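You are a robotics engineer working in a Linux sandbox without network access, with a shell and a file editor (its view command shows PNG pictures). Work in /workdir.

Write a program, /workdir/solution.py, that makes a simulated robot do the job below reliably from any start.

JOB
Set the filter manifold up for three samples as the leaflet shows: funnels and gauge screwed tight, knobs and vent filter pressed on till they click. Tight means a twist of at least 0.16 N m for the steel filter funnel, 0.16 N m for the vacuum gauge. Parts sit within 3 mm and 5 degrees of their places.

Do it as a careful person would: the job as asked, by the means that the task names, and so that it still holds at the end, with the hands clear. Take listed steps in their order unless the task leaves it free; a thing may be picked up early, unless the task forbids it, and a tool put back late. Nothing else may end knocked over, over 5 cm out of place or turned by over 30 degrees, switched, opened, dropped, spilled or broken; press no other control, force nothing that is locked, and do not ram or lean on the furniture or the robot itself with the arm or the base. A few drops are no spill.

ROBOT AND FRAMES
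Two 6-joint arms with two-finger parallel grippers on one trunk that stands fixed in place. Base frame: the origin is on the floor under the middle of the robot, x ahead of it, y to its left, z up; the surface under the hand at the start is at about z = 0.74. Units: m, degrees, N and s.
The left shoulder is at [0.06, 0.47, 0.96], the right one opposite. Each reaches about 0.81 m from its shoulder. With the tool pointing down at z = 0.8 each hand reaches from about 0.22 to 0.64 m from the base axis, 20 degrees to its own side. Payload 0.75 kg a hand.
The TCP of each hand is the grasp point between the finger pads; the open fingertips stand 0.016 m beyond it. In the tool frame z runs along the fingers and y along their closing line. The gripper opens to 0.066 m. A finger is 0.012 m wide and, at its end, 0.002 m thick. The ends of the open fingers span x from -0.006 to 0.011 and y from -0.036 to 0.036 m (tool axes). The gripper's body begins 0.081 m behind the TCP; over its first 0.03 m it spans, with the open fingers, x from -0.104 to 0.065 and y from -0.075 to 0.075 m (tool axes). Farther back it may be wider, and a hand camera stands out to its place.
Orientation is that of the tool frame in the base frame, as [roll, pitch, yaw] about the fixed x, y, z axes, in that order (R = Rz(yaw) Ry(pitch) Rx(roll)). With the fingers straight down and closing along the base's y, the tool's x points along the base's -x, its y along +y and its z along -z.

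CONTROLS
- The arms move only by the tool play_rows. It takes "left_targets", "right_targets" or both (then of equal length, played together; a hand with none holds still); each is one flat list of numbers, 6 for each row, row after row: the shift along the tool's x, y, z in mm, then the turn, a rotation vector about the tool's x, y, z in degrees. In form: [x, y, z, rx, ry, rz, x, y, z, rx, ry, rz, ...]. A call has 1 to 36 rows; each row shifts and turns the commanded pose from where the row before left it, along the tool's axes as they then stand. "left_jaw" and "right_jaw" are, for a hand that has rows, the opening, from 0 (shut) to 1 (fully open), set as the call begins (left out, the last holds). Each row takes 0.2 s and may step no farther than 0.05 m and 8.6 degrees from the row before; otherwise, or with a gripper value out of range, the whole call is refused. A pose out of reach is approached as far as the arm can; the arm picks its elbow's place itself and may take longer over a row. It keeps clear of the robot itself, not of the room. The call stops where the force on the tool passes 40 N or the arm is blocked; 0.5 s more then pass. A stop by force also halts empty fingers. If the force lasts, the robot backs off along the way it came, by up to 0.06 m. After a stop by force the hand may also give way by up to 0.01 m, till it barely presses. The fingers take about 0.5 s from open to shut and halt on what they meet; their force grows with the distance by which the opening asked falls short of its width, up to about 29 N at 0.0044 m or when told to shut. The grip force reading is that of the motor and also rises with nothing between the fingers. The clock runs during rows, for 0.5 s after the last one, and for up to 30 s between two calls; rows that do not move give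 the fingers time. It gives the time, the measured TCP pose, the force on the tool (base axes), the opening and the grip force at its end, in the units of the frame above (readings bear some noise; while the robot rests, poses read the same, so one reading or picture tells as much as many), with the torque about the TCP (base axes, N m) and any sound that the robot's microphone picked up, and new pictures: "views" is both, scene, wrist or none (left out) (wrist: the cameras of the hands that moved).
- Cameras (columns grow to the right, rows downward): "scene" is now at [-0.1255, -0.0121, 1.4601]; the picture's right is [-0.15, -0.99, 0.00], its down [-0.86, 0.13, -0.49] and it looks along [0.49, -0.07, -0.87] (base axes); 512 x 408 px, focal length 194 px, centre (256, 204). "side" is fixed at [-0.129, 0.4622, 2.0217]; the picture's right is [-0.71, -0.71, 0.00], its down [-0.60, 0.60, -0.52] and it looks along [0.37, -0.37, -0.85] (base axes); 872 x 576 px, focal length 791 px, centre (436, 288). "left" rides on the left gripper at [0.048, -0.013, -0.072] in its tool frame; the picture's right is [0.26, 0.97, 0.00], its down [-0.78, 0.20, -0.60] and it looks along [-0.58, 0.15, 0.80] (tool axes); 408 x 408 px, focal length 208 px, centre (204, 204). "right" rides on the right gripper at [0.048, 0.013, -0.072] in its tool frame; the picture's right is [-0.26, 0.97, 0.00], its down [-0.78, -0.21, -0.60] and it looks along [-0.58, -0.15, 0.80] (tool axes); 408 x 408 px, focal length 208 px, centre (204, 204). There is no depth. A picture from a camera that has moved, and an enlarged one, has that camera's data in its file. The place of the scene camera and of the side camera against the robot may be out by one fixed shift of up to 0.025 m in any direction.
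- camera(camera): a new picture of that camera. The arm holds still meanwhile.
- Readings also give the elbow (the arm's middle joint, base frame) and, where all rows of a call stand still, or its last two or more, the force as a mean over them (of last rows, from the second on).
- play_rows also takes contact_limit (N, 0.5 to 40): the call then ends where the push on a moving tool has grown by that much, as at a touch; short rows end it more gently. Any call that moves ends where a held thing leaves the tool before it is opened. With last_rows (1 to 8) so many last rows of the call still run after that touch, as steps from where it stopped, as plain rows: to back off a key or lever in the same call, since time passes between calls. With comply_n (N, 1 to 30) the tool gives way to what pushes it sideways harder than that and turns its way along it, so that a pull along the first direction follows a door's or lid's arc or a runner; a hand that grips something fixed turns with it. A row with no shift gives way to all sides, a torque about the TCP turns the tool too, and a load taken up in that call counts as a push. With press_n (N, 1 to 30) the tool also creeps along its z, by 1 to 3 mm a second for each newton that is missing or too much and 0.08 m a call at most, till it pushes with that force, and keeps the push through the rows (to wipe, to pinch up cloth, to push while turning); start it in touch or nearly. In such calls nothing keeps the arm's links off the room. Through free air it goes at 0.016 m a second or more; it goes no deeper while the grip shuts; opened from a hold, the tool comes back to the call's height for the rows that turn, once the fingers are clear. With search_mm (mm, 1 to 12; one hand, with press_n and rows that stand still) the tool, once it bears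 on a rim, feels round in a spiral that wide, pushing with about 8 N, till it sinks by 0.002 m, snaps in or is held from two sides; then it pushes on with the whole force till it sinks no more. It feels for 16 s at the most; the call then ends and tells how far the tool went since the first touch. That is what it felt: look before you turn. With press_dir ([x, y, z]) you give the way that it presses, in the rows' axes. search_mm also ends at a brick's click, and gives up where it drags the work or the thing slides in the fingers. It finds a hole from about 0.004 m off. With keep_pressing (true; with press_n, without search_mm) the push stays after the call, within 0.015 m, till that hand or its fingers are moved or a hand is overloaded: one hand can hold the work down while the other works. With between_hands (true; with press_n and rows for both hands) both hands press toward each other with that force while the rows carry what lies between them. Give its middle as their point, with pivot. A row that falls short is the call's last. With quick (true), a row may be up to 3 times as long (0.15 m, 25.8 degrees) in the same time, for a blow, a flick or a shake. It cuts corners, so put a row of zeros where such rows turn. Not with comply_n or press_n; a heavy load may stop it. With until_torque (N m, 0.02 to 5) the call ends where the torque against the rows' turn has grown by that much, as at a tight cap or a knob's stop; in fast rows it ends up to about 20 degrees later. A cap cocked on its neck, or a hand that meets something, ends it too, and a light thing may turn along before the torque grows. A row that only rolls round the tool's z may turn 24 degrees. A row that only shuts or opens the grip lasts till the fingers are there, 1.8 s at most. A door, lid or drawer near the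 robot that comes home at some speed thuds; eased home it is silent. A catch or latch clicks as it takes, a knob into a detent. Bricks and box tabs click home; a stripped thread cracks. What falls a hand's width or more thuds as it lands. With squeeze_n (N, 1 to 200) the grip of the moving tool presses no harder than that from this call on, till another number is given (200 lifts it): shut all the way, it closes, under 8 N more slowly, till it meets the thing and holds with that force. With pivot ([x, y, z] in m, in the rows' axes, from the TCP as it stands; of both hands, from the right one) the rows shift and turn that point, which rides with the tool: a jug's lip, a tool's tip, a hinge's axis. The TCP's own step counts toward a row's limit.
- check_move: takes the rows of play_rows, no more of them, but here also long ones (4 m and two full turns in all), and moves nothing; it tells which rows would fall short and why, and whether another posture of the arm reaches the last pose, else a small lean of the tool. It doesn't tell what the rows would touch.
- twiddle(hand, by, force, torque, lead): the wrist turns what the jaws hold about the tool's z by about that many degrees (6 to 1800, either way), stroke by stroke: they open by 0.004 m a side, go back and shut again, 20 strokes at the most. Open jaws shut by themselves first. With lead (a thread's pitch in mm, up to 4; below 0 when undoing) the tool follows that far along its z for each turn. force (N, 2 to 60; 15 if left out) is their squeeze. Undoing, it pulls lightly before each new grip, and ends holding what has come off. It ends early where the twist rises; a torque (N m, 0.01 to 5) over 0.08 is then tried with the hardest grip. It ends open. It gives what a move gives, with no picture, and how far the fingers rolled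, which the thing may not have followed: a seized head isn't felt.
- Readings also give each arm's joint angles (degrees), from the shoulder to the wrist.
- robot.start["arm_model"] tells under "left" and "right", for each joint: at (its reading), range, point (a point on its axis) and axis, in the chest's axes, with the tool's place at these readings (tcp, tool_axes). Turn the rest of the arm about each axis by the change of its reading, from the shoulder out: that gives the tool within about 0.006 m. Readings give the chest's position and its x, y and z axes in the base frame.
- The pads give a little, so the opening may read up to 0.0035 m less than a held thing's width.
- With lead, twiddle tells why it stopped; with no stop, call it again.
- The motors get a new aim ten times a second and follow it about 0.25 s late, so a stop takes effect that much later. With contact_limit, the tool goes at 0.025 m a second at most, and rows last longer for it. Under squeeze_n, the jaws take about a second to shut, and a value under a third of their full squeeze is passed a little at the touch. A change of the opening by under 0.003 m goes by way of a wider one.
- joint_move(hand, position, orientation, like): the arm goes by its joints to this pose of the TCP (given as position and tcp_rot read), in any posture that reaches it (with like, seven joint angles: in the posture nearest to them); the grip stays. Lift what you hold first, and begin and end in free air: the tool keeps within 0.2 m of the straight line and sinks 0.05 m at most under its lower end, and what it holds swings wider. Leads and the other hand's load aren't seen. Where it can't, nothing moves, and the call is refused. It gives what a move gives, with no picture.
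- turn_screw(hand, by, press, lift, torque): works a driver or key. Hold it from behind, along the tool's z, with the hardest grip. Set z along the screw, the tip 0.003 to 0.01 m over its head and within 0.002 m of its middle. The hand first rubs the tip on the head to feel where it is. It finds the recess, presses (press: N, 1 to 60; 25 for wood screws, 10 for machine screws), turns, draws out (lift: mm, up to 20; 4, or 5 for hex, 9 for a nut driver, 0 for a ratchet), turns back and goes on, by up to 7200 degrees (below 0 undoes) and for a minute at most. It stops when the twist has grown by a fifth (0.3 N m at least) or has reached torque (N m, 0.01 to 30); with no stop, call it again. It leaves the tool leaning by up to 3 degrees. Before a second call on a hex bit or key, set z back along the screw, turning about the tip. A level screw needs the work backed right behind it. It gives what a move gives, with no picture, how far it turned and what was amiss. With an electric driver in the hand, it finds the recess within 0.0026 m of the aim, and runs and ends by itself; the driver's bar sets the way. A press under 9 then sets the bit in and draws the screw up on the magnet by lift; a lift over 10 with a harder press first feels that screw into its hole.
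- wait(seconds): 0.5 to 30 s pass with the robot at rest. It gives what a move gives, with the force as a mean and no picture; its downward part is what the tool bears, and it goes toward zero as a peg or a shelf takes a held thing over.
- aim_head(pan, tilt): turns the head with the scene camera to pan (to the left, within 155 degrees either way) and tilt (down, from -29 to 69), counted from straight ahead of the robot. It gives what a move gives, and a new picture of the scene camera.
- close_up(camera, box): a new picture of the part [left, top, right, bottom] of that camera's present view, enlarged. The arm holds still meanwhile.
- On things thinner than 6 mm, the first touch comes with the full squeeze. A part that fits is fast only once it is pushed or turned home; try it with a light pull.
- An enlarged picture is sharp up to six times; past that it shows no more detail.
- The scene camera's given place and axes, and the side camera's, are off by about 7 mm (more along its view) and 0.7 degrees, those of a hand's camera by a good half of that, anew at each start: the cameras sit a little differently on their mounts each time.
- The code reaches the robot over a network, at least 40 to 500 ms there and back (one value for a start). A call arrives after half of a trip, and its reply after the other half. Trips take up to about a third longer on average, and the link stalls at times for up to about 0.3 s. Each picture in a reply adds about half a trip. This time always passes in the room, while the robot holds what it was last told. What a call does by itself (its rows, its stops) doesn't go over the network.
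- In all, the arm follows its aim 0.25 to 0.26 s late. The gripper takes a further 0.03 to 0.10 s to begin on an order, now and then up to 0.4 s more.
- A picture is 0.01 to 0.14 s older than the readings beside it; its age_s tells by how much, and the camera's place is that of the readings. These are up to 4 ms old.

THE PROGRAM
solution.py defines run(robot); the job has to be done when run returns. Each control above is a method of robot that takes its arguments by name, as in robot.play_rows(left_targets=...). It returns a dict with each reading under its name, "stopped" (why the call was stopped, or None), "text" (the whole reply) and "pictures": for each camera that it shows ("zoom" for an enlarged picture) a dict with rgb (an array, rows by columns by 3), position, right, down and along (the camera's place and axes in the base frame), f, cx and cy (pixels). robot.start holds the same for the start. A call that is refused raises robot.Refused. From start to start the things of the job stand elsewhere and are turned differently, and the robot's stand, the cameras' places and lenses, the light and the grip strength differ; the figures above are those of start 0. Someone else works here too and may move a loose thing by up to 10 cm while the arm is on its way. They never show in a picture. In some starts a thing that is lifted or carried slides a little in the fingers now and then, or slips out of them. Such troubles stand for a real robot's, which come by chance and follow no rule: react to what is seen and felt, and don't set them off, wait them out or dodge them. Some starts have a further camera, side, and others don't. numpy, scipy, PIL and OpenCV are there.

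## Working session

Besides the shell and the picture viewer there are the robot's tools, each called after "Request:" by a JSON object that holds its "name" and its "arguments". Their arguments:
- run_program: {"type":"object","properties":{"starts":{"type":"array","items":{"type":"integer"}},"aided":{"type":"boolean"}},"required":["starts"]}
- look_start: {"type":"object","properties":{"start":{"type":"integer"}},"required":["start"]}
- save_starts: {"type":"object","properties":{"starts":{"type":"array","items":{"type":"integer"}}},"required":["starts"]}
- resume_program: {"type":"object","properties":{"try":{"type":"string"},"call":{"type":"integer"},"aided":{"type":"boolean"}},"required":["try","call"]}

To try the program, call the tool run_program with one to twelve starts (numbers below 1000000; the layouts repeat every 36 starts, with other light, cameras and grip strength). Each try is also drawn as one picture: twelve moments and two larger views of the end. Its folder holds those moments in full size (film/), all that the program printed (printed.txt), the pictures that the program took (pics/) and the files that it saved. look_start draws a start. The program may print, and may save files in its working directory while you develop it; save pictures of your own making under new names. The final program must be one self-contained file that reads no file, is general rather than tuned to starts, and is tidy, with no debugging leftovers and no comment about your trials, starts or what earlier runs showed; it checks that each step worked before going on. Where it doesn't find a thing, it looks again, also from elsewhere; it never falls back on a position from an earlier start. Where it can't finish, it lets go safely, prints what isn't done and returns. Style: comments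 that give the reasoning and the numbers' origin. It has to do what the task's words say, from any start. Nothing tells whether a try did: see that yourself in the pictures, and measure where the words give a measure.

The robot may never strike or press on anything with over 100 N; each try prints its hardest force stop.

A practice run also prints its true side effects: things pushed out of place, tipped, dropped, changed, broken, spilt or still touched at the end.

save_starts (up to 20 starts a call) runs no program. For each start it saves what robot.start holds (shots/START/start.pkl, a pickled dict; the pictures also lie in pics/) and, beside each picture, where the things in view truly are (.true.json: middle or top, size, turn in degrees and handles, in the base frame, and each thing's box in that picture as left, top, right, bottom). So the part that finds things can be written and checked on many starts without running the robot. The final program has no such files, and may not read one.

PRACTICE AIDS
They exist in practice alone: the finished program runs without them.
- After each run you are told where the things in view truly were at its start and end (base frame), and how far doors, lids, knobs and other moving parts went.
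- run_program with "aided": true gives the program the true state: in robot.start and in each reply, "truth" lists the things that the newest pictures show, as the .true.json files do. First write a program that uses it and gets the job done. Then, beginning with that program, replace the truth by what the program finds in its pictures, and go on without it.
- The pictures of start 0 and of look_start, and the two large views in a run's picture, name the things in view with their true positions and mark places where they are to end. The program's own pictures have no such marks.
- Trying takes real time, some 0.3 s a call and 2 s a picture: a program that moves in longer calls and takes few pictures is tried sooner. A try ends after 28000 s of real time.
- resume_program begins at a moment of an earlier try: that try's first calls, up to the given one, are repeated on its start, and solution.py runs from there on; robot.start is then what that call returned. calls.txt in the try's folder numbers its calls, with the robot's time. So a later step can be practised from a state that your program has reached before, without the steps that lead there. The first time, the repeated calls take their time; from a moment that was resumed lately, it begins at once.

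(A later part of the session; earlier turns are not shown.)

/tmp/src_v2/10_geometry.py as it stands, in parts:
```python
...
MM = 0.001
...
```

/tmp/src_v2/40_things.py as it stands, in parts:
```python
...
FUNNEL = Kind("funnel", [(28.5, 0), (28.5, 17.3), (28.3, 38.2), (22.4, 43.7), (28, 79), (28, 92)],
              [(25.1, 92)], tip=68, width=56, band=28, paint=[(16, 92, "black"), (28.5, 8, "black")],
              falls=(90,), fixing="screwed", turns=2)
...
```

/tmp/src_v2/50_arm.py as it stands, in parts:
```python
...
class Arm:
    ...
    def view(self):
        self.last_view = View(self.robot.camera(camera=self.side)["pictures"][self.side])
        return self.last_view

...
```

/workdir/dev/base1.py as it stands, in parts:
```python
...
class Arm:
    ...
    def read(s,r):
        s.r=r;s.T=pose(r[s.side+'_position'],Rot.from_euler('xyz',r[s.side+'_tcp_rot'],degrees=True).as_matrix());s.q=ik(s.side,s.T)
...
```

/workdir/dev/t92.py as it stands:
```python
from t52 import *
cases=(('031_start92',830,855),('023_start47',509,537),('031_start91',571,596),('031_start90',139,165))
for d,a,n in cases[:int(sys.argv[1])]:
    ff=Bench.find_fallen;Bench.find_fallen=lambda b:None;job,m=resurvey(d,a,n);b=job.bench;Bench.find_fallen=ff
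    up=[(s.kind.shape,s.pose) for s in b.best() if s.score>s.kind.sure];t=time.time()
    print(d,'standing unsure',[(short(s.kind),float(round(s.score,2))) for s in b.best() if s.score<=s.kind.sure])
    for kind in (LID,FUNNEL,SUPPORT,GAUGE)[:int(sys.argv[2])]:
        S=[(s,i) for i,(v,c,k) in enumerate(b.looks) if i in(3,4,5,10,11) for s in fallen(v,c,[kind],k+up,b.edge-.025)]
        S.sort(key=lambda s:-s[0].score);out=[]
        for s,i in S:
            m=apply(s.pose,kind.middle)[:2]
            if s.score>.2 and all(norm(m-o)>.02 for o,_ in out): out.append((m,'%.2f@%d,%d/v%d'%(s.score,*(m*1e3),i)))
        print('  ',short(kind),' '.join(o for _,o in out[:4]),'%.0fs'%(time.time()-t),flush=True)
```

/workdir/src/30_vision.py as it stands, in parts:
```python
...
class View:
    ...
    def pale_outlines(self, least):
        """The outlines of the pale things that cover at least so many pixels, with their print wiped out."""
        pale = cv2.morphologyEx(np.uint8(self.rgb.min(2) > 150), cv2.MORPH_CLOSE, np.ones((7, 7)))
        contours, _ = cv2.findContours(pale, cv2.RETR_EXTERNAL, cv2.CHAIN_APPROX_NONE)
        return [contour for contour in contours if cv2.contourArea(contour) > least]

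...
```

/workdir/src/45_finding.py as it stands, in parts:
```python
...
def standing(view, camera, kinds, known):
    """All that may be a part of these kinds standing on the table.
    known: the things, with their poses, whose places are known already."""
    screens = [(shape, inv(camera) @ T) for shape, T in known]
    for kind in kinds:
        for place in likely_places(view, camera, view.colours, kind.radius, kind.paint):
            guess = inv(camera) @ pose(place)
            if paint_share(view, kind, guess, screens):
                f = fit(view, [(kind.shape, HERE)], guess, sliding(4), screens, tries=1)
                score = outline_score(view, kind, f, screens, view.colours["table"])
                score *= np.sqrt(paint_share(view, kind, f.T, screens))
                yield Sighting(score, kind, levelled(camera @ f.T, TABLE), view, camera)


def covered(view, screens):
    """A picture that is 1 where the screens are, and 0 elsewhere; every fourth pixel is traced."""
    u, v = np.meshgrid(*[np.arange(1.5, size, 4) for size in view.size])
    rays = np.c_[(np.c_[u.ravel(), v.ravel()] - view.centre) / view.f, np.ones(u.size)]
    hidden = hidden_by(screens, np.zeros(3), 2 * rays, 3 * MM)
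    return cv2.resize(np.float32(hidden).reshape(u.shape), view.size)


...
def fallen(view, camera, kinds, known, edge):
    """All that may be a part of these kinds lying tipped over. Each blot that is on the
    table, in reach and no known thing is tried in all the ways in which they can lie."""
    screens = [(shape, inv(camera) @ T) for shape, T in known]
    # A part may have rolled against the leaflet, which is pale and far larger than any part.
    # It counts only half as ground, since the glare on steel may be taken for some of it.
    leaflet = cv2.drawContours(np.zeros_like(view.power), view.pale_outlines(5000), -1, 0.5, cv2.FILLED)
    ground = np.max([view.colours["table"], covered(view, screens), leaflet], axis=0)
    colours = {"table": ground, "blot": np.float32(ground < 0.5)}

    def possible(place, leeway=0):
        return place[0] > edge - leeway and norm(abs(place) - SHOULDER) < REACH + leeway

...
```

```bash
cd /workdir; cat src/70_job.py src/90_run.py
```

```text
# --------------------------------------------------------------------------
# The job
# --------------------------------------------------------------------------

# The task asks for 0.16 N m. The joints' friction shows in the reading by up to 0.1, so
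# that FIRM proves it; the thread's end stop reads above HARD.
FIRM, HARD = 0.25, 0.45
# With this squeeze (N) the pads slip at about HARD, so that they can't strip a thread.
TURNING_GRIP = 18
# A load is looked at so high over its place: near enough to see both, yet clear if it has slid.
HOVER = 0.022
ATTEMPTS = 10  # for each seat


class Job:
    def __init__(self, robot):
        self.robot = robot
        self.bench = Bench(robot)
        self.left, self.right = self.arms = Arm(robot, "left"), Arm(robot, "right")
        self.tried, self.failed = [], []  # the grips of this attempt at a seat, and of those before

    def assemble(self):
        self.prepare()
        for seat in SEATS:
            self.failed = []
            for attempt in range(ATTEMPTS):
                self.tried = []
                try:
                    if attempt:
                        self.survey(seat, attempt)
                    self.install(seat)
                    break
                except (Trouble, self.robot.Refused) as trouble:
                    print(f"Setback: {trouble}.")
                    self.failed += self.tried
                    self.clear_hands()
            else:
                raise Trouble(f"the {seat.kind.name} could not be fitted")

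    def prepare(self):
        for arm in self.arms:
            arm.set_aim(arm.parked)
        self.bench.locate()
        # Each hand looks at the manifold from its own side, well above the funnels.
        self.calibrate(self.left, (-0.1, 0.27, 0.2), yaw=-75)
        self.calibrate(self.right, (-0.08, -0.08, 0.18), yaw=45)
        self.sweep()

    def install(self, seat):
        """Fills a seat, or goes on with the part that is on it already."""
        kind, begun = seat.kind, False
        if part := self.bench.unchecked:
            grip = cheapest(self.puts(seat))
            self.bench.unchecked = None
            self.pick(part, grip)
            # What may have caught on its thread or stem must not be pulled off again.
            begun = kind.fixing != "laid" and self.offset(grip.arm, seat)[2] < seat.thread + 3 * MM
        else:
            grip = self.fetch(seat)
            self.tried.append(grip)
        arm = grip.arm
        arm.heard = ""
        if not begun:
            self.lower(arm, seat, grip.yaw)
        try:
            if kind.fixing == "pressed":
                self.press_home(arm, seat)
            if kind.fixing == "screwed":
                self.screw_home(arm, seat, grip, begun)
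        finally:
            self.let_go(arm)
            self.sight_seat(arm, seat, expected=True)
        self.inspect(arm, seat)

    def inspect(self, arm, seat):
        """Counts a seat as done if its part is seen within the task's 3 mm and 5 degrees."""
        bench, kind = self.bench, seat.kind
        if not bench.unchecked:
            raise Trouble(f"the {kind.name} is not seen on its seat")
        off = inv(bench.place(seat)) @ bench.unchecked.pose
        if norm(apply(off, kind.middle) - kind.middle) > 3 * MM or lean(off) > 5:
            raise Trouble(f"the {kind.name} does not sit right")
        if kind.fixing == "pressed" and arm.click == "pop":
            raise Trouble(f"the {kind.name} has popped loose")
        bench.loose.remove(bench.unchecked)
        bench.filled.append(seat)
        bench.unchecked = None

    # ---- Getting about

    def travel(self, arm, goal, opening=None):
        other = self.left if arm is self.right else self.right
        # Only one arm at a time may be swung toward the middle.
        if other.q[0] * other.sign < -12 and goal[0] * arm.sign < -12:
            self.park(other)
        arm.follow(route(arm, goal, opening or 0, self.bench.posts(), self.bench.edge), opening=opening)

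    def park(self, arm):
        if norm(arm.q - arm.parked) > 5:
            self.travel(arm, arm.parked)

    def clear_hands(self):
        """Puts down what the hands still hold and parks them; after a stop, once more."""
        for arm, _ in product(self.arms, range(2)):
            try:
                if arm.load:
                    self.put_aside(arm)
                self.park(arm)
            except (Trouble, self.robot.Refused) as trouble:
                print(f"Setback: {trouble}.")

    # ---- Looking. At its true pose, half or more of a thing's edges are found; by chance, a third at most.

    def calibrate(self, arm, place, yaw):
        """Finds how a hand's camera sits, and by the manifold how far the arm's readings are out."""
        first = View(self.robot.start["pictures"][arm.side])
        for shift, more in ((0, 0), (0.04, 25), (-0.02, -25)):
            lookout = pose(place + (X - Z) * shift, turn(Z, yaw + more) @ DOWN)
            self.travel(arm, arm.joints(self.bench.manifold @ lookout), FULLY_OPEN)
            view = arm.view()
            with suppress(Trouble):
                arm.find_camera([first, view])
                self.sight_manifold(arm, view, tries=200)
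                return
        raise Trouble(f"the {arm.side} camera does not show the fingers and the manifold")

    def survey(self, seat, attempt):
        """After a setback anything may have moved: searches the table and the seat anew."""
        bench, kind = self.bench, seat.kind
        views = bench.close_ups()
        bench.follow_manifold(views)
        expected, bench.unchecked = bool(bench.unchecked), None
        bench.looks, bench.found = [], []
        # From afar, a part on the seat looks like one on the table behind it; a hand must tell which.
        bench.scan(views, bench.camera, [(kind.shape, bench.place(seat))])
        if kind in bench.take_stock() or expected:
            _, arm, tilt, yaw = cheapest(self.puts(seat))
            above = raised(bench.place(seat), seat.entry + kind.height - kind.tip + 0.02)
            self.travel(arm, arm.joints(tool_for(above, yaw, grip_pose(kind, tilt))), open_for(kind))
            self.sight_seat(arm, seat, expected)
        self.sweep(aside=(-0.09, 0, 0.09)[attempt % 3])
        bench.find_fallen()

    def sweep(self, aside=0):
        """Looks with the hands for what the scene camera doesn't show, first under the plate's edge.
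        From 21 cm up, these pictures overlap and cover the arms' reach."""
        near, far = product([0.26], (-0.68, -0.38, -0.1, 0.2)), product([0.46], (0.15, -0.25, -0.65))
        for x, y in (*near, *far):
            if not self.bench.take_stock():
                return
            arm = self.left if y > 0 else self.right
            lookout = pose((x, y + aside, TABLE + 0.21) + arm.errors[:3], DOWN)
            self.travel(arm, arm.joints(lookout), FULLY_OPEN)
            self.bench.scan([arm.view()], arm.camera, [(fingers(arm.opening), arm.tool)])
        self.bench.take_stock()

    def sight_manifold(self, arm, view, tries=30, shaken=False):
        """Finds the hand's place against the manifold. That stands loose, so tightening may shift it."""
        bench = self.bench
        for doubt, count in ((sliding(3, 1) if shaken else sliding(0.3, 0.05), tries), (sliding(12, 4), 200)):
            f = arm.sight(view, bench.assembly(), bench.manifold, doubt, bench.loose_things(), count)
            if f.share > 0.42:
                bench.manifold = levelled(arm.learn(f, bench.manifold, doubt), TABLE)
                return
        raise Trouble(f"the {arm.side} camera does not show the manifold")

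    def sight_part(self, arm, part, tries, least, mm=5):
        """Finds a part from close by; the scene camera places it to about 5 mm."""
        doubt = lying(part.kind, part.pose, mm) if part.fallen else sliding(mm)
        others = self.bench.fixed_things() + self.bench.loose_things(but=part)
        f = arm.sight(arm.view(), [(part.kind.shape, HERE)], part.pose, doubt, others, tries)
        if f.share < least:
            raise Trouble(f"the {part.kind.name} is not where it was")
        part.pose = arm.learn(f, part.pose, doubt)

    @staticmethod
    def sight_load(arm, view):
        """Finds how the load sits in the fingers; if it has slid, by a wider search."""
        kind = arm.load.kind
        pads = pose(apply(inv(arm.held), Z * 0.01))

        def look(held, aside, down, degrees, tries):
            # The pads leave it free only to slide between them and to swing about their closing line.
            cov = spread((aside, 0.4, down), (1, degrees, 0.3), pads)
            return fit(view, [(kind.shape, HERE)], inv(arm.mount) @ held, cov, arm.screens([])[:1], tries)

        f = look(arm.held, 1.5, 1.5, 3, tries=12)
        if f.share < 0.55 or f.surprise > 2:
            f = max(f, look(arm.held @ pose(-6 * MM * Z), 3, 7, 6, tries=90), key=lambda f: f.share)
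        if f.share < 0.4 and arm.load.fallen:
            # Held from the side, its weight may have swung it far.
            swung = [pads @ pose(rotation=turn(Y, angle)) @ inv(pads) for angle in range(-60, 61, 10)]
            f = max((look(arm.held @ T, 4, 4, 4, tries=40) for T in swung), key=lambda f: f.share)
        if f.share < 0.4 or arm.opening < kind.width / 2:
            raise Trouble(f"the {kind.name} has slipped")
        arm.held = arm.mount @ f.T

    def sight_seat(self, arm, seat, expected):
        """Looks whether a part is on this seat, and how; it becomes the unchecked one."""
        bench, kind, view = self.bench, seat.kind, arm.view()
        part = Part(kind, bench.place(seat))
        bench.loose.append(part)
        self.sight_manifold(arm, view, shaken=kind.fixing == "screwed")
        screens = arm.screens([])

        def look(height, cov, tries):
            guess = inv(arm.camera) @ raised(bench.place(seat), height)
            return fit(view, [(kind.shape, HERE)], guess, cov, screens, tries)

        f, perched = look(0, spread(1.5, 2), tries=6), look(4 * MM, spread(3, 5), tries=60)
        if perched.share > f.share + 0.1:
            f = perched
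        # Much of its outline also fits the part beneath, so it must show what only it has.
        beneath = [(shape, inv(arm.camera) @ T) for shape, T in bench.fixed_things()]
        if f.share > (0.35 if expected else 0.45) and own_share(view, kind, f.T, beneath, screens) > 0.3:
            part.pose, bench.unchecked = arm.camera @ f.T, part
        else:
            bench.loose.remove(part)

    # ---- Planning

    def varied(self, options):
        """Makes grips like those that failed dearer, so that the next attempt has another view."""
        def likeness(grip):
            return sum((g.yaw - grip.yaw + 40) % 360 < 80 for g in self.failed if g.arm is grip.arm)

        return [grip._replace(cost=grip.cost + 0.7 * likeness(grip)) for grip in options]

    def grips_at(self, part, T, without=()):
        return grips(self.arms, part.kind, T, self.bench.posts(but=[part, *without]), rise=0.04)

    def puts(self, seat):
        """The grips at a seat. An upright hand works most exactly, and screwing wants long strokes."""
        bench, kind = self.bench, seat.kind
        puts = grips(self.arms, kind, bench.place(seat), bench.posts(but=[bench.unchecked]), seat.entry + 0.02)
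        if not puts:
            raise Trouble(f"no hand can reach the seat of the {kind.name}")
        puts = [g._replace(cost=g.cost + (g.tilt / 20) ** 2) for g in self.varied(puts)]
        if kind.fixing == "screwed":
            for i, g in enumerate(puts):
                low, high = stroke(puts, g)
                short = 60 / (g.yaw - low + 15) + 300 / (high - low + 1)
                puts[i] = g._replace(cost=g.cost + (g.tilt / 15) ** 2 + short)
        return puts

    def best_view(self, arm, seat):
        """Of the grips at a seat that suit the load, the one from which the camera sees the manifold best.
        Near edges count most, and the tube's flanks not at all: they say nothing about places along it."""
        found = []
        for grip in alike(self.puts(seat), arm.grip):
            T = inv(tool_for(raised(seat.pose, seat.entry), grip.yaw, arm.held) @ arm.mount)
            points, ways = outline(arm.last_view, self.bench.assembly(), T, arm.screens([]), pixels=8)
            worth = np.sum((0.15 / apply(T, points[abs(ways[:, 1]) < 0.999])[:, 2]) ** 2)
            found.append(grip._replace(cost=grip.cost + 25 / np.sqrt(worth + 1)))
        if not found:
            raise Trouble(f"the {seat.kind.name} can't be seated in this grip")
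        return cheapest(found)

    def spots(self, part, take, put):
        """Free spots of the table, 6 cm apart. First come those that have room, keep
        off the edge and are within easy reach, about 0.5 m, for the hands of both grips."""
        bench, posts = self.bench, self.bench.posts(but=[part])
        xs = np.arange(bench.edge + 0.04, bench.manifold[0, 3] + 0.16, 0.01)
        spots = np.array(list(product(xs, bench.manifold[1, 3] + np.arange(-0.45, 0.45, 0.01), [TABLE])))
        room = (cdist(spots[:, :2], posts[:, :2]) - posts[:, 2]).min(1) - part.kind.radius
        first, second = [norm(spots[:, :2] - grip.arm.shoulder[:2], axis=1) for grip in (take, put)]
        worth = np.minimum(room, 0.1 if part.fallen else 0.05)
        worth -= 0.4 * np.maximum(bench.edge + 0.08 - spots[:, 0], 0)
        worth -= np.maximum(second - 0.54, 0) + 0.1 * abs(first - 0.5)
        worth -= np.maximum(first - 0.56 - HAND * np.sin(np.radians(abs(take.tilt))), 0) / 2
        worth[room < 0.015] = -np.inf
        while np.isfinite(worth.max()):
            spot = spots[worth.argmax()]
            worth[norm(spots - spot, axis=1) < 0.06] = -np.inf
            yield spot

    def via(self, part, takes, T, puts):
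        """The way to get from one of the takes to one of the puts by putting the
        part down at T in between, as (cost, take, put, T); or None."""
        there = self.grips_at(part, T)
        first, second = cheapest(transfers(takes, there)), cheapest(transfers(there, puts))
        return first and second and (first[0] + second[0], *first[1:], T)

    def relay(self, part, takes, puts):
        """The best of three such ways over free spots of the table."""
        spots = self.spots(part, cheapest(takes), cheapest(puts))
        return cheapest(islice(filter(None, (self.via(part, takes, pose(spot), puts) for spot in spots)), 3))

    def stand_up(self, part, takes):
        """The next move that rights a fallen part. The wrist can swing it upright
        only from some headings; from the others, it is laid round first."""
        ways = []
        for spot in islice(self.spots(part, cheapest(takes), cheapest(takes)), 6):
            upright = self.grips_at(part, pose(spot))
            ways += [(*way, pose(spot)) for way in transfers(takes, upright)]
            ways += [self.via(part, takes, part.kind.resting(spot, 90, heading), upright)
                     for heading in range(0, 360, 30)]
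        return cheapest(filter(None, ways))

    def plan(self, kind, puts):
        """Which part to take, and how: (cost, take, put, spot, part), or None. With
        a spot, it is to be put down there for the other hand or a better grip."""
        found = []
        for part in self.bench.loose:
            if part.kind is kind and (takes := self.varied(self.grips_at(part, part.pose))):
                if part.fallen:
                    way = self.stand_up(part, takes)
                else:
                    found += [(*way, None, part) for way in transfers(takes, puts)]
                    # A relay adds two grips, of which each costs 1.6 at the least.
                    direct = found and cheapest(found)[0] <= cheapest(takes).cost + cheapest(puts).cost + 3.2
                    way = None if direct else self.relay(part, takes, puts)
                if way:
                    found.append((*way, part))
        return cheapest(found)

    def make_room(self, part):
        """A plan to take away a neighbour without which a part has over twice as many grips, or None.
        They are thought away one by one, the nearest first; so the last is sure to be in the way."""
        def distance(place):
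            return norm((place - part.pose[:3, 3])[:2])

        near = [other for other in self.bench.loose if other is not part and distance(other.pose[:3, 3]) < HAND]
        near.sort(key=lambda other: distance(other.pose[:3, 3]))
        enough = 2 * len(self.grips_at(part, part.pose))
        for count, other in enumerate(near, 1):
            if len(self.grips_at(part, part.pose, without=near[:count])) > enough:
                takes = self.varied(self.grips_at(other, other.pose))
                for spot in self.spots(other, cheapest(takes), cheapest(takes)) if takes else ():
                    way = cheapest(transfers(takes, self.grips_at(other, pose(spot))))
                    if way and distance(spot) > HAND + other.kind.radius:
                        return *way, pose(spot), other
                break
        return None

    # ---- Taking and putting down

    def fetch(self, seat):
        """Gets a part for a seat into a hand that can fit it; gives the grip for that.
        Freeing a part may take ten moves, righting it and handing it over four more."""
        puts = self.puts(seat)
        for _ in range(15):
            parts = [part for part in self.bench.loose if part.kind is seat.kind]
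            way = self.plan(seat.kind, puts) or cheapest(filter(None, map(self.make_room, parts)))
            if not way:
                if any(self.work_free(part) for part in parts):
                    continue
                raise Trouble(f"no {seat.kind.name} is in sight and in reach")
            _, take, put, spot, part = way
            self.pick(part, take)
            if spot is None:
                return self.best_view(take.arm, seat)
            self.put_down(take.arm, spot, put.yaw)
        raise Trouble(f"the {seat.kind.name} does not get within reach")

    def pick(self, part, grip):
        arm, kind = grip.arm, part.kind
        self.tried.append(grip)
        held = grip_pose(kind, grip.tilt)

        def grasp(height):
            return raised(tool_for(part.pose, grip.yaw, held), height)

        clear = depth(kind, grasp(0), held)
        self.travel(arm, arm.joints(grasp(clear + 0.02)), open_for(kind))
        self.sight_part(arm, part, tries=30, least=0.45)
        arm.follow(arm.line(grasp(clear + 8 * MM)) + arm.line(grasp(4 * MM), grasp(clear + 8 * MM)))
        # The second look is in the hand's shadow, where fewer edges show.
        self.sight_part(arm, part, tries=6, least=0.37)
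        arm.steer(grasp(0), within=(1.5, 1))
        arm.held = inv(arm.tool) @ tool_for(part.pose, grip.yaw, HERE)
        arm.held[1, 3] = 0  # the fingers centre it
        arm.jaws(0)
        arm.load, arm.grip = part, grip
        if not arm.grips(kind):
            self.let_go(arm)
            raise Trouble(f"the fingers missed the {kind.name}")
        self.bench.loose.remove(part)

    def work_free(self, part):
        """Nudges a part one step toward the nearest place where it has over twice as many
        grips; tells whether there is one among the first 60, which take in five steps or more."""
        enough = 2 * len(self.grips_at(part, part.pose))
        for T, grip, shift in islice(nudges(self.arms, part, self.bench.posts(but=[part])), 60):
            if T[0, 3] > self.bench.edge + 0.04 and len(self.grips_at(part, T)) > enough:
                self.nudge(part, grip, shift)
                return True
        return False

    def nudge(self, part, grip, shift):
        arm, held = grip.arm, grip_pose(POINT, grip.tilt)
        start, _ = nudge_ends(part, shift)
        rise = part.posts()[0, 3] + 0.02 - start[2, 3]
        self.travel(arm, arm.joints(tool_for(raised(start, rise), grip.yaw, held)), open_for(POINT))
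        self.sight_part(arm, part, tries=30, least=0.42)
        for end in nudge_ends(part, shift):
            arm.move(tool_for(end, grip.yaw, held), free=False)
        arm.follow(lifted(arm, arm.q, arm.tool[2, 3] + rise), free=False)
        part.pose = pose(shift) @ part.pose
        # It may have stopped short or rolled on.
        self.sight_part(arm, part, tries=90, least=0.42, mm=12)

    def put_down(self, arm, spot, yaw):
        part = arm.load
        self.travel(arm, arm.joints(tool_for(raised(spot, HOVER), yaw, arm.held)))
        self.sight_load(arm, arm.view())
        # The soft joints turn 2 mm too deep into a light touch.
        arm.move(tool_for(raised(spot, -2 * MM), yaw, arm.held), free=False)
        self.let_go(arm)
        part.pose = spot
        self.bench.loose.append(part)

    def put_aside(self, arm):
        """Lets a load down on a free spot by touch, since it may have slid by any amount."""
        try:
            arm.relax()
            if arm.opening > arm.load.kind.width / 2:
                way = self.relay(arm.load, [arm.grip], [arm.grip])
                put, spot = way[2:] if way else (arm.grip, arm.load.pose)
                self.travel(arm, arm.joints(tool_for(raised(spot, HOVER), put.yaw, arm.held)))
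                arm.press(3, rows=10)
        finally:
            self.let_go(arm)

    @staticmethod
    def let_go(arm):
        """Opens the fingers and lifts them 15 mm clear of the part."""
        kind = arm.load.kind
        arm.jaws(open_for(kind))
        arm.load = None
        arm.follow(lifted(arm, arm.q, arm.tool[2, 3] + depth(kind, arm.tool, arm.held) + 0.015), free=False)

    # ---- Fitting

    def offset(self, arm, seat):
        """Where the load is, counted from its seat."""
        return (inv(self.bench.place(seat)) @ arm.tool @ arm.held)[:3, 3]

    def lower(self, arm, seat, yaw):
        """Lines the load up over its seat by sight and lets it down. Load and manifold are found
        in one picture, so that the camera's errors cancel. If it lands on a rim, it is lifted again."""
        def goal(height):
            return tool_for(raised(self.bench.place(seat), height), yaw, arm.held)

        def look():
            view = arm.view()
            self.sight_load(arm, view)
            self.sight_manifold(arm, view)

        self.travel(arm, arm.joints(goal(seat.entry + HOVER)))
        for _ in range(3):
            look()
            arm.move(goal(seat.entry + 5 * MM))
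            look()
            arm.steer(goal(seat.entry + 1.5 * MM), within=(0.9, 2))
            if seat.entry - seat.thread > 0.015:
                # On a funnel's long way down, the hand is lined up once more.
                arm.steer(goal(seat.thread + 5 * MM), within=(1, 2.5), free=False)
            if seat.kind.fixing == "laid":
                arm.steer(goal(0), within=(0.8, 1.2), free=False)
            else:
                arm.move(goal(seat.thread - 2 * MM), free=False)
            if self.offset(arm, seat)[2] > seat.thread + 1.5 * MM:
                # A light push tells a rim from joints that merely stick.
                arm.press(5, rows=6)
            if self.offset(arm, seat)[2] < seat.thread + 2 * MM:
                return
            arm.move(goal(seat.entry + 0.012), free=False)
        raise Trouble(f"the {seat.kind.name} does not go onto its seat")

    @staticmethod
    def press_home(arm, seat):
        """Pushes ever harder till the click. A part may have clicked home unheard; then it
        resists a light pull, and does so twice running, as sticking joints seldom do."""
        resisted = 0
        for newtons in (9, 13, 16, 16):
            arm.press(newtons, rows=5)
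            if arm.click == "snap" or resisted == 2:
                return
            home = arm.tool
            arm.move(raised(home, 4 * MM), free=False)
            resisted = resisted + 1 if arm.tool[2, 3] < home[2, 3] + 1.5 * MM else 0
            arm.move(home, free=False)
        raise Trouble(f"the {seat.kind.name} does not click home")

    def screw_home(self, arm, seat, grip, begun):
        """Turns the load clockwise, stroke by stroke, till it is tight. The turn is
        about the thread's own axis, so that a tilted hand can do it too."""
        kind, axis = seat.kind, self.bench.place(seat)
        free = grips([arm], kind, axis, self.bench.posts(), seat.thread + 5 * MM, [grip.tilt])
        low, high = stroke(free, grip)
        yaw, whole = grip.yaw, 360 * kind.turns
        to_go = whole * np.clip(self.offset(arm, seat)[2] / seat.thread, 0, 1) if begun else whole

        def at(angle, left, lower=0):
            return tool_for(raised(axis, seat.thread * max(left, 0) / whole - lower), angle, arm.held)

        def turn_by(degrees, **options):
            """Bears down by 2 mm to keep the thread engaged; gives the degrees that the hand has turned."""
            steps = np.linspace(0, degrees, 2 + int(degrees / 7.1))[1:]
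            aims, _ = arm.leads([arm.joints(at(yaw - step, to_go - step, 2 * MM)) for step in steps])
            arm.rows(aims[1:], **options)
            return -np.degrees(to_step(inv(at(yaw, 0) @ arm.held) @ arm.tool @ arm.held)[5])

        arm.jaws(0, TURNING_GRIP)
        firm = 0  # the steps since the twist has passed FIRM
        for _ in range(300):
            if yaw - low < 7:
                arm.jaws(open_for(kind))
                arm.held = grip_pose(kind, grip.tilt)
                arm.follow([arm.joints(at(angle, to_go)) for angle in np.linspace(yaw, high, 60)])
                yaw = high
                arm.jaws(0, TURNING_GRIP)
            # Two turns too many mean that the thread has not caught.
            if to_go < -720 or not arm.grips(kind):
                break
            # A stop on torque comes up to 20 degrees late, so the end is felt for in single rows.
            if begun or firm or to_go < 40 or arm.reply["stopped"]:
                turned = turn_by(7)
            else:
                turned = turn_by(min(yaw - low, to_go - 28, 160), until_torque=FIRM)
            yaw, to_go = yaw - turned, to_go - turned
            # On a part that turns no more, the fingers slip or walk off sideways and drag the manifold.
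            walked = norm(self.offset(arm, seat)[:2]) > 4 * MM
            firm = firm + 1 if arm.twist > FIRM or (firm and (walked or to_go < 40)) else 0
            if (firm >= 2 and (walked or arm.twist > HARD)) or (firm >= 5 and arm.twist > FIRM):
                arm.relax()
                return
        raise Trouble(f"the {kind.name} does not get tight")


def run(robot):
    job = Job(robot)
    try:
        job.assemble()
    except Exception as trouble:  # whatever it is, the hands must still let go safely
        print(f"Giving up: {trouble}.")
    job.clear_hands()
    missing = Counter(seat.kind.name for seat in SEATS[len(job.bench.filled):])
    if missing:
        print("Not fitted:", ", ".join(f"{count} x {name}" for name, count in missing.items()))
    else:
        print("The manifold is set up for three samples.")
```

```bash
cd /workdir; cp -r src /tmp/src_v3a; python - <<'E'
import re
p='src/45_finding.py';s=open(p).read()
old=s[s.index("    # A part may have rolled against the leaflet"):s.index("    def possible(place, leeway=0)")]
new='''    clear = np.maximum(view.colours["table"], covered(view, screens))
    # A funnel may have rolled against the leaflet, which is pale and far larger than any part.
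    # That counts only half as ground, since the glare on steel may be taken for some of it.
    leaflet = cv2.drawContours(np.zeros_like(clear), view.pale_outlines(5000), -1, 0.5, cv2.FILLED)

'''
s=s.replace(old,new)
s=s.replace('''    for kind in kinds:
        size = min(kind.radius, kind.height / 2) / MM
''','''    for kind in kinds:
        ground = np.maximum(clear, leaflet) if kind is FUNNEL else clear
        colours = {"table": ground, "blot": np.float32(ground < 0.5)}
        size = min(kind.radius, kind.height / 2) / MM
''')
open(p,'w').write(s)
E
cd dev; nproc; (timeout 550 python t92.py 4 4 > /tmp/new.txt 2>&1 &) ; SRC=/tmp/src_v2 timeout 550 python t92.py 4 4 > /tmp/old.txt 2>&1; sleep 20; cat /tmp/old.txt; echo; cat /tmp/new.txt
```

```text
2
031_start92 standing unsure []
   lid 0.33@651,55/v11 0.22@613,-229/v4 23s
   funnel  27s
   support 0.44@647,72/v10 0.34@635,-305/v4 0.31@680,-794/v5 0.26@460,-802/v5 57s
   gauge 0.27@413,-789/v5 69s
023_start47 standing unsure []
   lid 0.34@696,-493/v5 0.27@671,-436/v5 0.27@702,-513/v4 0.20@721,-505/v4 28s
   funnel 0.53@683,-460/v4 0.31@682,-440/v5 39s
   support 0.42@241,224/v10 0.37@435,-902/v5 0.37@241,316/v10 0.36@241,282/v10 93s
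   gauge 0.29@232,125/v10 0.28@674,-428/v4 0.23@231,323/v10 0.21@228,355/v10 104s
031_start91 standing unsure []
   lid 0.24@664,-425/v11 29s
   funnel  31s
   support 0.43@454,-161/v4 0.35@453,-347/v5 0.34@645,-432/v4 0.32@453,-253/v4 71s
   gauge  78s
031_start90 standing unsure []
   lid 0.28@634,-372/v11 0.27@633,-304/v11 0.26@634,-278/v11 0.24@655,-380/v5 33s
   funnel  38s
   support 0.35@639,-385/v4 0.35@528,473/v10 0.32@641,-78/v4 0.31@637,-184/v11 72s
   gauge  83s

031_start92 standing unsure []
   lid 0.33@651,55/v11 0.33@651,-7/v11 0.21@613,-229/v4 28s
   funnel  34s
   support 0.65@646,-7/v11 0.44@647,72/v10 0.34@635,-305/v4 0.31@680,-794/v5 76s
   gauge 0.27@413,-789/v5 0.22@614,-216/v4 88s
023_start47 standing unsure []
   lid 0.34@696,-493/v5 0.27@671,-436/v5 0.27@702,-513/v4 0.20@721,-505/v4 44s
   funnel 0.52@683,-460/v4 0.29@683,-439/v5 0.28@676,-389/v5 0.26@696,-419/v5 57s
   support 0.42@241,224/v10 0.37@435,-902/v5 0.37@241,316/v10 0.36@780,451/v11 121s
   gauge 0.29@232,125/v10 0.28@674,-428/v4 0.23@231,323/v10 0.21@228,355/v10 135s
031_start91 standing unsure []
   lid 0.41@437,-283/v11 0.28@727,-196/v11 0.26@460,-347/v5 0.22@460,-156/v4 44s
   funnel  47s
   support 0.40@454,-161/v4 0.36@529,403/v10 0.35@453,-324/v4 0.35@453,-348/v4 102s
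   gauge 0.24@433,-294/v11 0.22@461,-438/v5 130s
```

```bash
cd /workdir; cat src/50_arm.py; cat dev/e15.py; cat dev/t88.py; cat d.sh
```

```text
# --------------------------------------------------------------------------
# The arms
# --------------------------------------------------------------------------

# From robot.start["arm_model"]. Joints: base turn, shoulder, elbow, forearm
# roll, wrist bend, tool roll. Poses here count from the shoulder.
UPPER_ARM, FOREARM, HAND = np.array([0.05955, 0, 0.3]), 0.3, 0.1997
JOINT_RANGE = np.array([(-120, -100, 27, -80, 14, -165), (120, 69.3, 172, 80, 122, 165)])
DOWN = np.diag([-1.0, 1, -1])
FLANGE = turn(Y, -90) @ DOWN


def forward(q):
    R = turn(Z, q[0]) @ turn(Y, q[1])
    elbow = R @ UPPER_ARM
    R = R @ turn(Y, q[2] - 90)
    wrist = elbow + R[:, 0] * FOREARM
    R = R @ turn(X, q[3]) @ turn(Y, q[4]) @ turn(X, q[5])
    return pose(wrist + R[:, 0] * HAND, R @ FLANGE)


def inverse(T):
    """The elbow-up joints for a pose. Out of reach, the arm comes out stretched,
    which is beyond JOINT_RANGE."""
    wrist = T[:3, 3] - HAND * T[:3, 2]
    a, d = norm(UPPER_ARM), norm(wrist)
    base, rise, crook, upper, lower = np.degrees([
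        np.arctan2(wrist[1], wrist[0]), np.arcsin(wrist[2] / d), np.arcsin(UPPER_ARM[2] / a),
        np.arccos(min(1, (a * a + d * d - FOREARM ** 2) / (2 * a * d))),
        np.arccos(min(1, (FOREARM ** 2 + d * d - a * a) / (2 * FOREARM * d)))])
    shoulder, slope = crook - rise - upper, lower - rise
    R = (turn(Z, base) @ turn(Y, slope)).T @ T[:3, :3] @ FLANGE.T
    hand = np.arctan2(R[1, 0], -R[2, 0]), np.arccos(R[0, 0].clip(-1, 1)), np.arctan2(R[0, 1], R[0, 2])
    return np.r_[base, shoulder, slope + 90 - shoulder, np.degrees(hand)]


def in_range(q):
    return bool(np.all((q >= JOINT_RANGE[0]) & (q <= JOINT_RANGE[1])))


def row_length(a, b):
    """The step between two postures, as a share of what a row may hold (50 mm, 0.15 rad)."""
    step = to_step(inv(forward(a)) @ forward(b))
    return max(norm(step[:3]) / 0.05, norm(step[3:]) / 0.15)


def row_ends(length):
    """The shares of a way, so many full rows long, at which its rows end. They
    start gently and die away, so that no joint coasts beyond where it is led."""
    left, step = [0.0], 0.012
    while left[-1] < length or len(left) < 2:
        left.append(left[-1] + step)
        step = min(2.2 * step, 1, max(0.2, 0.55 * (length - left[-1])))
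    return 1 - np.array(left[-2::-1]) / left[-1]


class Arm:
    """One arm: where its tool truly is, and how to get it to a true pose."""

    # What the joints' offsets leave unexplained; it changes with the posture.
    SLACK = spread(1.0, 0.25)

    def __init__(self, robot, side):
        self.robot, self.side = robot, side
        self.sign = 1 if side == "left" else -1
        self.shoulder = SHOULDER * (1, self.sign, 1)
        # Drawn in and turned aside, out of the scene camera's view of the table.
        self.parked = np.array([8 if side == "left" else -45, -18, 121, 0, 77, 0])
        # The camera's stated place on the hand, till find_camera knows better.
        self.mount = pose((0.0483, -self.sign * 0.0128, -0.072),
                          turn(Z, self.sign * 165.18) @ turn(Y, 36.64) @ turn(Z, -90))
        # A Kalman filter learns from the hand camera how the readings err: the
        # shoulder's shift against the scene camera's frame (m), an offset for
        # each joint (degrees), and the slack. The doubts begin as wide as the stated errors.
        self.errors = np.zeros(15)
        self.cov = block_diag(np.diag(np.square([0.018, 0.018, 0.005, 0.8, 1, 1, 3, 3, 3])), self.SLACK)
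        # What moves have taught about sag and play, beyond the usual values.
        self.more_sag, self.more_play = np.zeros(6), np.zeros(6)
        self.load = None  # the part in the fingers,
        self.held = None  # its pose in the tool frame,
        self.grip = None  # and the grip by which it was taken
        self.q, self.last_view, self.heard = None, None, ""
        self.note(robot.start)
        self.lose_aim()

    # ---- Readings and what they truly mean

    def note(self, reply):
        self.reply = reply
        self.heard += str(reply.get("heard", ""))
        rotation = Rotation.from_euler("xyz", reply[self.side + "_tcp_rot"], degrees=True).as_matrix()
        q = inverse(pose(reply[self.side + "_position"] - self.shoulder, rotation))
        if self.q is not None:
            # What was learnt of the slack fades over some 60 degrees of joint travel.
            kept = np.exp(-norm(q - self.q) / 60)
            fade = np.r_[np.ones(9), np.full(6, kept)]
            self.errors *= fade
            self.cov *= np.outer(fade, fade)
            self.cov[9:, 9:] += (1 - kept ** 2) * self.SLACK
        self.q = q
        self.opening = reply[self.side + "_grip_width"]

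    def true_pose(self, q, errors=None):
        errors = self.errors if errors is None else errors
        return pose(self.shoulder + errors[:3]) @ forward(q + errors[3:9]) @ to_pose(errors[9:])

    def joints(self, T):
        T = pose(-self.shoulder - self.errors[:3]) @ T @ inv(to_pose(self.errors[9:]))
        return inverse(T) - self.errors[3:9]

    @property
    def tool(self):
        return self.true_pose(self.q)

    @property
    def camera(self):
        return self.tool @ self.mount

    @property
    def twist(self):
        """The torque that resists a clockwise turn, seen from above."""
        return -np.dot(self.reply[self.side + "_ft_torque"], self.tool[:3, 2])

    @property
    def click(self):
        """The last sound of a snap fit: "snap" as it takes, "pop" as it comes loose."""
        sounds = [word for word in ("snap", "pop") if word in self.heard]
        return max(sounds, key=self.heard.rfind, default=None)

    # ---- Looking

    def view(self):
        self.last_view = View(self.robot.camera(camera=self.side)["pictures"][self.side])
        return self.last_view

    def find_camera(self, views):
        """Finds how the camera sits on the hand, from where it sees the fingers. Their
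        long edges also fit from 7 mm too near or too far, so several distances compete."""
        guesses = [self.mount @ pose(Z * back * MM) for back in (-12, -4, 4, 12)]
        fits = [fit(view, [(fingers(self.opening), HERE)], inv(T), spread(4, 0.3, T), tries=120)
                for view, T in product(views, guesses)]
        best = max(fits, key=lambda f: f.share)
        if best.share < 0.65:
            raise Trouble(f"the {self.side} camera does not show the fingers")
        self.mount = inv(best.T)

    def screens(self, things):
        """The fingers, their load and these things, in the camera's frame."""
        own = [(fingers(self.opening), HERE)] + ([(self.load.kind.shape, self.held)] if self.load else [])
        hand, world = inv(self.mount), inv(self.camera)
        return [(shape, hand @ T) for shape, T in own] + [(shape, world @ T) for shape, T in things]

    def sway(self, T):
        """How each of the filter's errors seems to move a thing at T."""
        back = inv(self.tool)
        steps = [to_step(back @ self.true_pose(self.q, self.errors + 1e-5 * e)) for e in np.eye(15)]
        return -carry(inv(back @ T)) @ np.transpose(steps) / 1e-5

    def sight(self, view, things, T, doubt, others, tries):
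        """Fits things that are believed at T, give or take the covariance doubt."""
        J = self.sway(T)
        cov = J @ self.cov @ J.T + doubt
        return fit(view, things, inv(self.camera) @ T, cov, self.screens(others), tries)

    def learn(self, f, T, doubt):
        """Takes the arm's share of what a sighting showed; gives the things' new pose."""
        J = self.sway(T)
        before = J @ self.cov @ J.T + doubt
        gain = self.cov @ J.T @ np.linalg.inv(before)
        self.errors = self.errors + gain @ to_step(inv(T) @ self.camera @ f.T)
        self.cov = self.cov - gain @ (before - f.cov) @ gain.T
        self.cov = (self.cov + self.cov.T) / 2
        return self.camera @ f.T

    # ---- Moving

    def sag(self, q):
        """Degrees by which the joints hang beyond their aim; the shoulder's grows with the reach."""
        return self.more_sag + (0, 2.35 * norm(forward(q)[:2, 3]), 0.5, 0, 0, 0)

    def play(self, q):
        """Degrees by which friction stops the joints short of where they would hang."""
        return self.more_play + (0.22, 1.45 * norm(forward(q)[:2, 3]), 0.48, 0.12, 0.15, 0.25)

    def lose_aim(self):
        """Assumes the aim under which the joints would rest where they are."""
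        self.aim, self.aim_known = self.q - self.sag(self.q), False

    def set_aim(self, q):
        """Rows count from the pose last commanded, which no reading tells and a
        stop changes. A joint move to a pose close by makes it known again."""
        T = forward(q)
        # The readings count seven joints, of which the third is idle, and mirror the left arm's.
        like = np.insert(q * (-self.sign, 1, 1, -self.sign, 1, -self.sign), 2, 0)
        self.note(self.robot.joint_move(
            hand=self.side, position=(T[:3, 3] + self.shoulder).tolist(), like=like.tolist(),
            orientation=Rotation.from_matrix(T[:3, :3]).as_euler("xyz", degrees=True).tolist()))
        self.aim, self.aim_known = q, True

    def rows(self, aims, opening=None, **options):
        """Plays one row to each of these joint aims; tells whether all were played."""
        if opening is not None:
            options[self.side + "_jaw"] = min(1.0, opening / FULLY_OPEN)
        # A row that is too long is split.
        aims = [q for a, b in zip([self.aim, *aims], aims)
                for q in np.linspace(a, b, 2 + int(row_length(a, b) / 0.97))[1:]]
        for first in range(0, len(aims), 36):
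            some = list(aims[first:first + 36])
            poses = [forward(q) for q in [self.aim] + some]
            steps = np.array([to_step(inv(a) @ b) for a, b in zip(poses, poses[1:])])
            targets = np.c_[steps[:, :3] / MM, np.degrees(steps[:, 3:])]
            options[self.side + "_targets"] = targets.ravel().tolist()
            self.note(self.robot.play_rows(**options))
            self.aim = some[-1]
            if self.reply["stopped"] or "out of reach" in self.reply["text"]:
                self.lose_aim()
                return False
        return True

    def leads(self, stops):
        """The aims that lead the joints to these stops, each from ahead by its
        play, after one that takes the play up; and the ways that they last pull."""
        if not self.aim_known:
            self.relax()
        pull, aims = np.zeros(6), []
        for before, q in zip([self.q, *stops], stops):
            pull = np.clip(pull + (q - before) / 0.03, -1, 1)
            if not aims:
                aims.append(before - self.sag(before) + pull * self.play(before))
            aims.append(q - self.sag(q) + pull * self.play(q))
        return aims, pull

    def follow(self, path, free=True, **options):
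        """Follows a path of joints at three quarters of full speed."""
        path = np.vstack([self.q, path])
        way = np.cumsum([0] + [row_length(a, b) / 0.75 for a, b in zip(path, path[1:])])
        ends = row_ends(way[-1]) * way[-1]
        aims, pull = self.leads(np.transpose([np.interp(ends, way, joint) for joint in path.T]))
        if not self.rows(aims, **options):
            raise Trouble(f"the {self.side} hand was stopped: {self.reply['stopped'] or 'out of reach'}")
        if free:
            # In free air the miss corrects sag and play, but only in part, since friction scatters.
            miss = np.clip(self.q - path[-1], -1, 1)
            self.more_sag = np.clip(self.more_sag + 0.45 * miss * abs(pull), -2, 2)
            self.more_play = np.clip(self.more_play - 0.12 * miss * pull, -0.12, 0.4)

    def line(self, goal, start=None):
        """The joints along the straight way to a pose."""
        start = self.tool if start is None else start
        step = to_step(inv(start) @ goal)
        count = 1 + int(max(norm(step[:3]) / 0.008, norm(step[3:]) / 0.07))
        return [self.joints(start @ to_pose(step * (i + 1) / count)) for i in range(count)]

    def move(self, goal, **options):
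        self.follow(self.line(goal), **options)

    def steer(self, goal, within, free=True):
        """Friction makes small moves miss by a millimetre or so; this goes on till
        the miss is within so many mm, sideways and in height, or the tool bears on something."""
        # In free air a stretched arm can hunt to and fro by 4 mm, so later tries settle for less.
        for leeway in (1, 1, 1, 1.4, 1.8, 2.2, 2.6) if free else (1, 1, 1, 1):
            self.move(goal, free=free)
            miss = (self.tool - goal)[:3, 3] / MM / leeway
            # Friction alone reads up to 15 N.
            borne = miss[2] > 0 and self.reply[self.side + "_wrist_force"][2] > 20
            if borne or (norm(miss[:2]) < within[0] and abs(miss[2]) < within[1]):
                break

    def press(self, newtons, rows):
        """Pushes straight down, then eases off to the aim that would just have led the tool there.
        Eased off any more, the arm may pull by 4 N, which opens a snap fit."""
        self.rows([self.aim] * rows, press_n=newtons, press_dir=(-self.tool[2, :3]).tolist())
        aims, _ = self.leads([self.joints(raised(self.tool, -0.5 * MM))])
        self.set_aim(aims[0])

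    def relax(self):
        """Takes all push and twist off the tool."""
        self.lose_aim()
        self.set_aim(self.aim)

    def jaws(self, opening, squeeze=200):
        """Still rows cover the gripper's delay and its travel, which is slower under a limit."""
        if not self.aim_known:
            self.relax()
        self.rows([self.aim] * (3 if squeeze == 200 else 5), opening, squeeze_n=squeeze)

    def grips(self, kind):
        """The pads give, so that the opening reads some 1.5 mm under the width."""
        return abs(self.opening + 1.5 * MM - kind.width) < 4 * MM


# topple a funnel toward the leaflet, then get it back
import copy
def experiment(robot):
    rng=np.random.default_rng(int(abs(robot.start['left_position'][0]*1e4+robot.start['right_position'][1]*1e7)))
    job=Job(robot);b=job.bench;job.sweep=lambda aside=0:b.take_stock();job.prepare();seat=SEATS[15];W=Counter(p.kind for p in b.loose);b.wanted=lambda:W.copy()
    w=b.walls[(abs(b.walls[:,1]-b.manifold[1,3])<.28)&(b.walls[:,0]<.78)]
    def choose():
        for k in range(150):
            part=rng.choice([p for p in b.loose if p.kind is FUNNEL]);posts=b.posts(but=[part])
            spot=np.r_[w[rng.integers(len(w))]-(rng.uniform(.06,.11),0),TABLE]
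            if (norm(posts[:,:2]-spot[:2],axis=1)-posts[:,2]).min()<.045: continue
            takes=job.grips_at(part,part.pose);puts=job.grips_at(part,pose(spot+Z*.02))
            if not(takes and puts): continue
            if not transfers(takes,puts):
                r=job.relay(part,takes,puts)
                if not r: continue
                job.pick(part,r[1]);job.put_down(r[1].arm,r[3],r[2].yaw);takes=job.grips_at(part,part.pose)
            for _,take,put in sorted(transfers(takes,puts),key=lambda t:t[0]):
                for j in range(30):
                    R=turn(turn(Z,rng.choice([-1,1])*rng.uniform(50,140))@Y,52);T=pose(spot+Z*.028,R)
                    q=take.arm.joints(tool_for(T,put.yaw,grip_pose(FUNNEL,take.tilt)))
                    if in_range(q) and clearance(take.arm,q,hand_points(.066),posts)>0: return part,take,put,spot,T
    c=choose()
    if not c: print('NO SETUP');return
    part,take,put,spot,T=c;arm=take.arm
    rest=[p.pose[:3,3] for p in b.loose if p.kind is FUNNEL and p is not part];OTHER=copy.copy(FUNNEL)
    job.pick(part,take);job.travel(arm,arm.joints(tool_for(pose(spot+Z*.03),put.yaw,arm.held)));arm.move(tool_for(T,put.yaw,arm.held));job.let_go(arm)
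    job.clear_hands();b.looks,b.found=[],[];b.scan(b.close_ups(),b.camera);b.find_fallen()
    for p in [p for p in b.loose if p.kind is FUNNEL and p.fallen][:1]:
        for k in range(5):
            a=unit(p.pose[:3,2]*(1,1,0))*FUNNEL.radius;shift=max((a,-a,np.cross(Z,a),-np.cross(Z,a)),key=lambda v:v[0])
            g=touch(job.arms,p,shift,b.posts(but=[p]))
            if not g or cdist(p.posts()[:,:2],b.walls).min()<.04: break
            try: job.nudge(p,g,shift)
            except Trouble as t: print('Setback in setup:',t);break
    print('#%d TOPPLED'%SPY.n)
    for attempt in range(4):
        job.clear_hands()
        try:
            job.survey(seat,attempt)
            for p in b.loose:
                if p.kind is FUNNEL and not p.fallen and min(norm(p.pose[:3,3]-r) for r in rest)<.11 and sum(q.kind is OTHER for q in b.loose)<2: p.kind=OTHER
            job.fetch(seat);print('FETCHED');break
        except (Trouble,robot.Refused) as t: print('Setback:',t)
    job.clear_hands();_tilted()
from t52 import *
def trial(job,kind,name):
    b=job.bench;seat=SEATS[len(b.filled)];puts=job.puts(seat);print('==',name)
    def drag(part,g,shift):
        print('  drag',(shift*1e3).round(),g.arm.side,g.tilt,g.yaw,round(g.cost,1),'%.0fs'%(time.time()-t));part.pose=pose(shift)@part.pose
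    job.nudge=drag
    for k in range(12):
        t=time.time();parts=[p for p in b.loose if p.kind is kind]
        if not k: print([((apply(p.pose,kind.middle)*1e3).round(),p.pose[:3,2].round(2)) for p in parts])
        w=job.plan(kind,puts)
        if w: print('  plan',round(w[0],1),w[1].arm.side,w[1].tilt,round(w[1].cost,1));break
        w=cheapest(filter(None,map(job.make_room,parts)))
        if w: print('  room',w[4].kind.name,w[4].pose[:2,3],w[3][:2,3],w[1].tilt);w[4].pose=w[3];continue
        if not any(job.work_free(p) for p in parts): print('  none %.0fs'%(time.time()-t));break
import off
D=pickle.load(open('/tmp/c1031.pkl','rb'))
class R: start=pickle.load(open('/workdir/shots/1031/start.pkl','rb'))
job=Job(R);b=job.bench;b.manifold,b.edge,b.walls=D['M'],D['edge'],D['walls'];b.filled=SEATS[:16];b.loose=[Part(KINDS[k],T) for k,T in D['loose']]+[Part(FUNNEL,D['f'])]
for a in job.arms: a.errors[:2]=.009
trial(job,FUNNEL,'1031')
for d,a,n,kind in (('023_start47',509,537,FUNNEL),('031_start90',139,165,KNOB),('031_start92',830,855,LID),('031_start93',94,100,KNOB),('031_start58',108,136,GAUGE)):
    job,m=resurvey(d,a,n);trial(job,kind,d)
#!/bin/bash
for d in /workdir/runs/$1_*; do echo "=== $(basename $d)"; grep -v '^$' $d/printed.txt | tr -s ' ' | sed 's/\[ /[/g;s/steel filter //' | grep -E "DRAG|MAKE|Setback|TOPPLED|FETCHED|DONE|SETUP|TILTED|CRASH|Error|FALLEN|STOP" | cut -c1-${2:-150} | head -${3:-22}; done
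```

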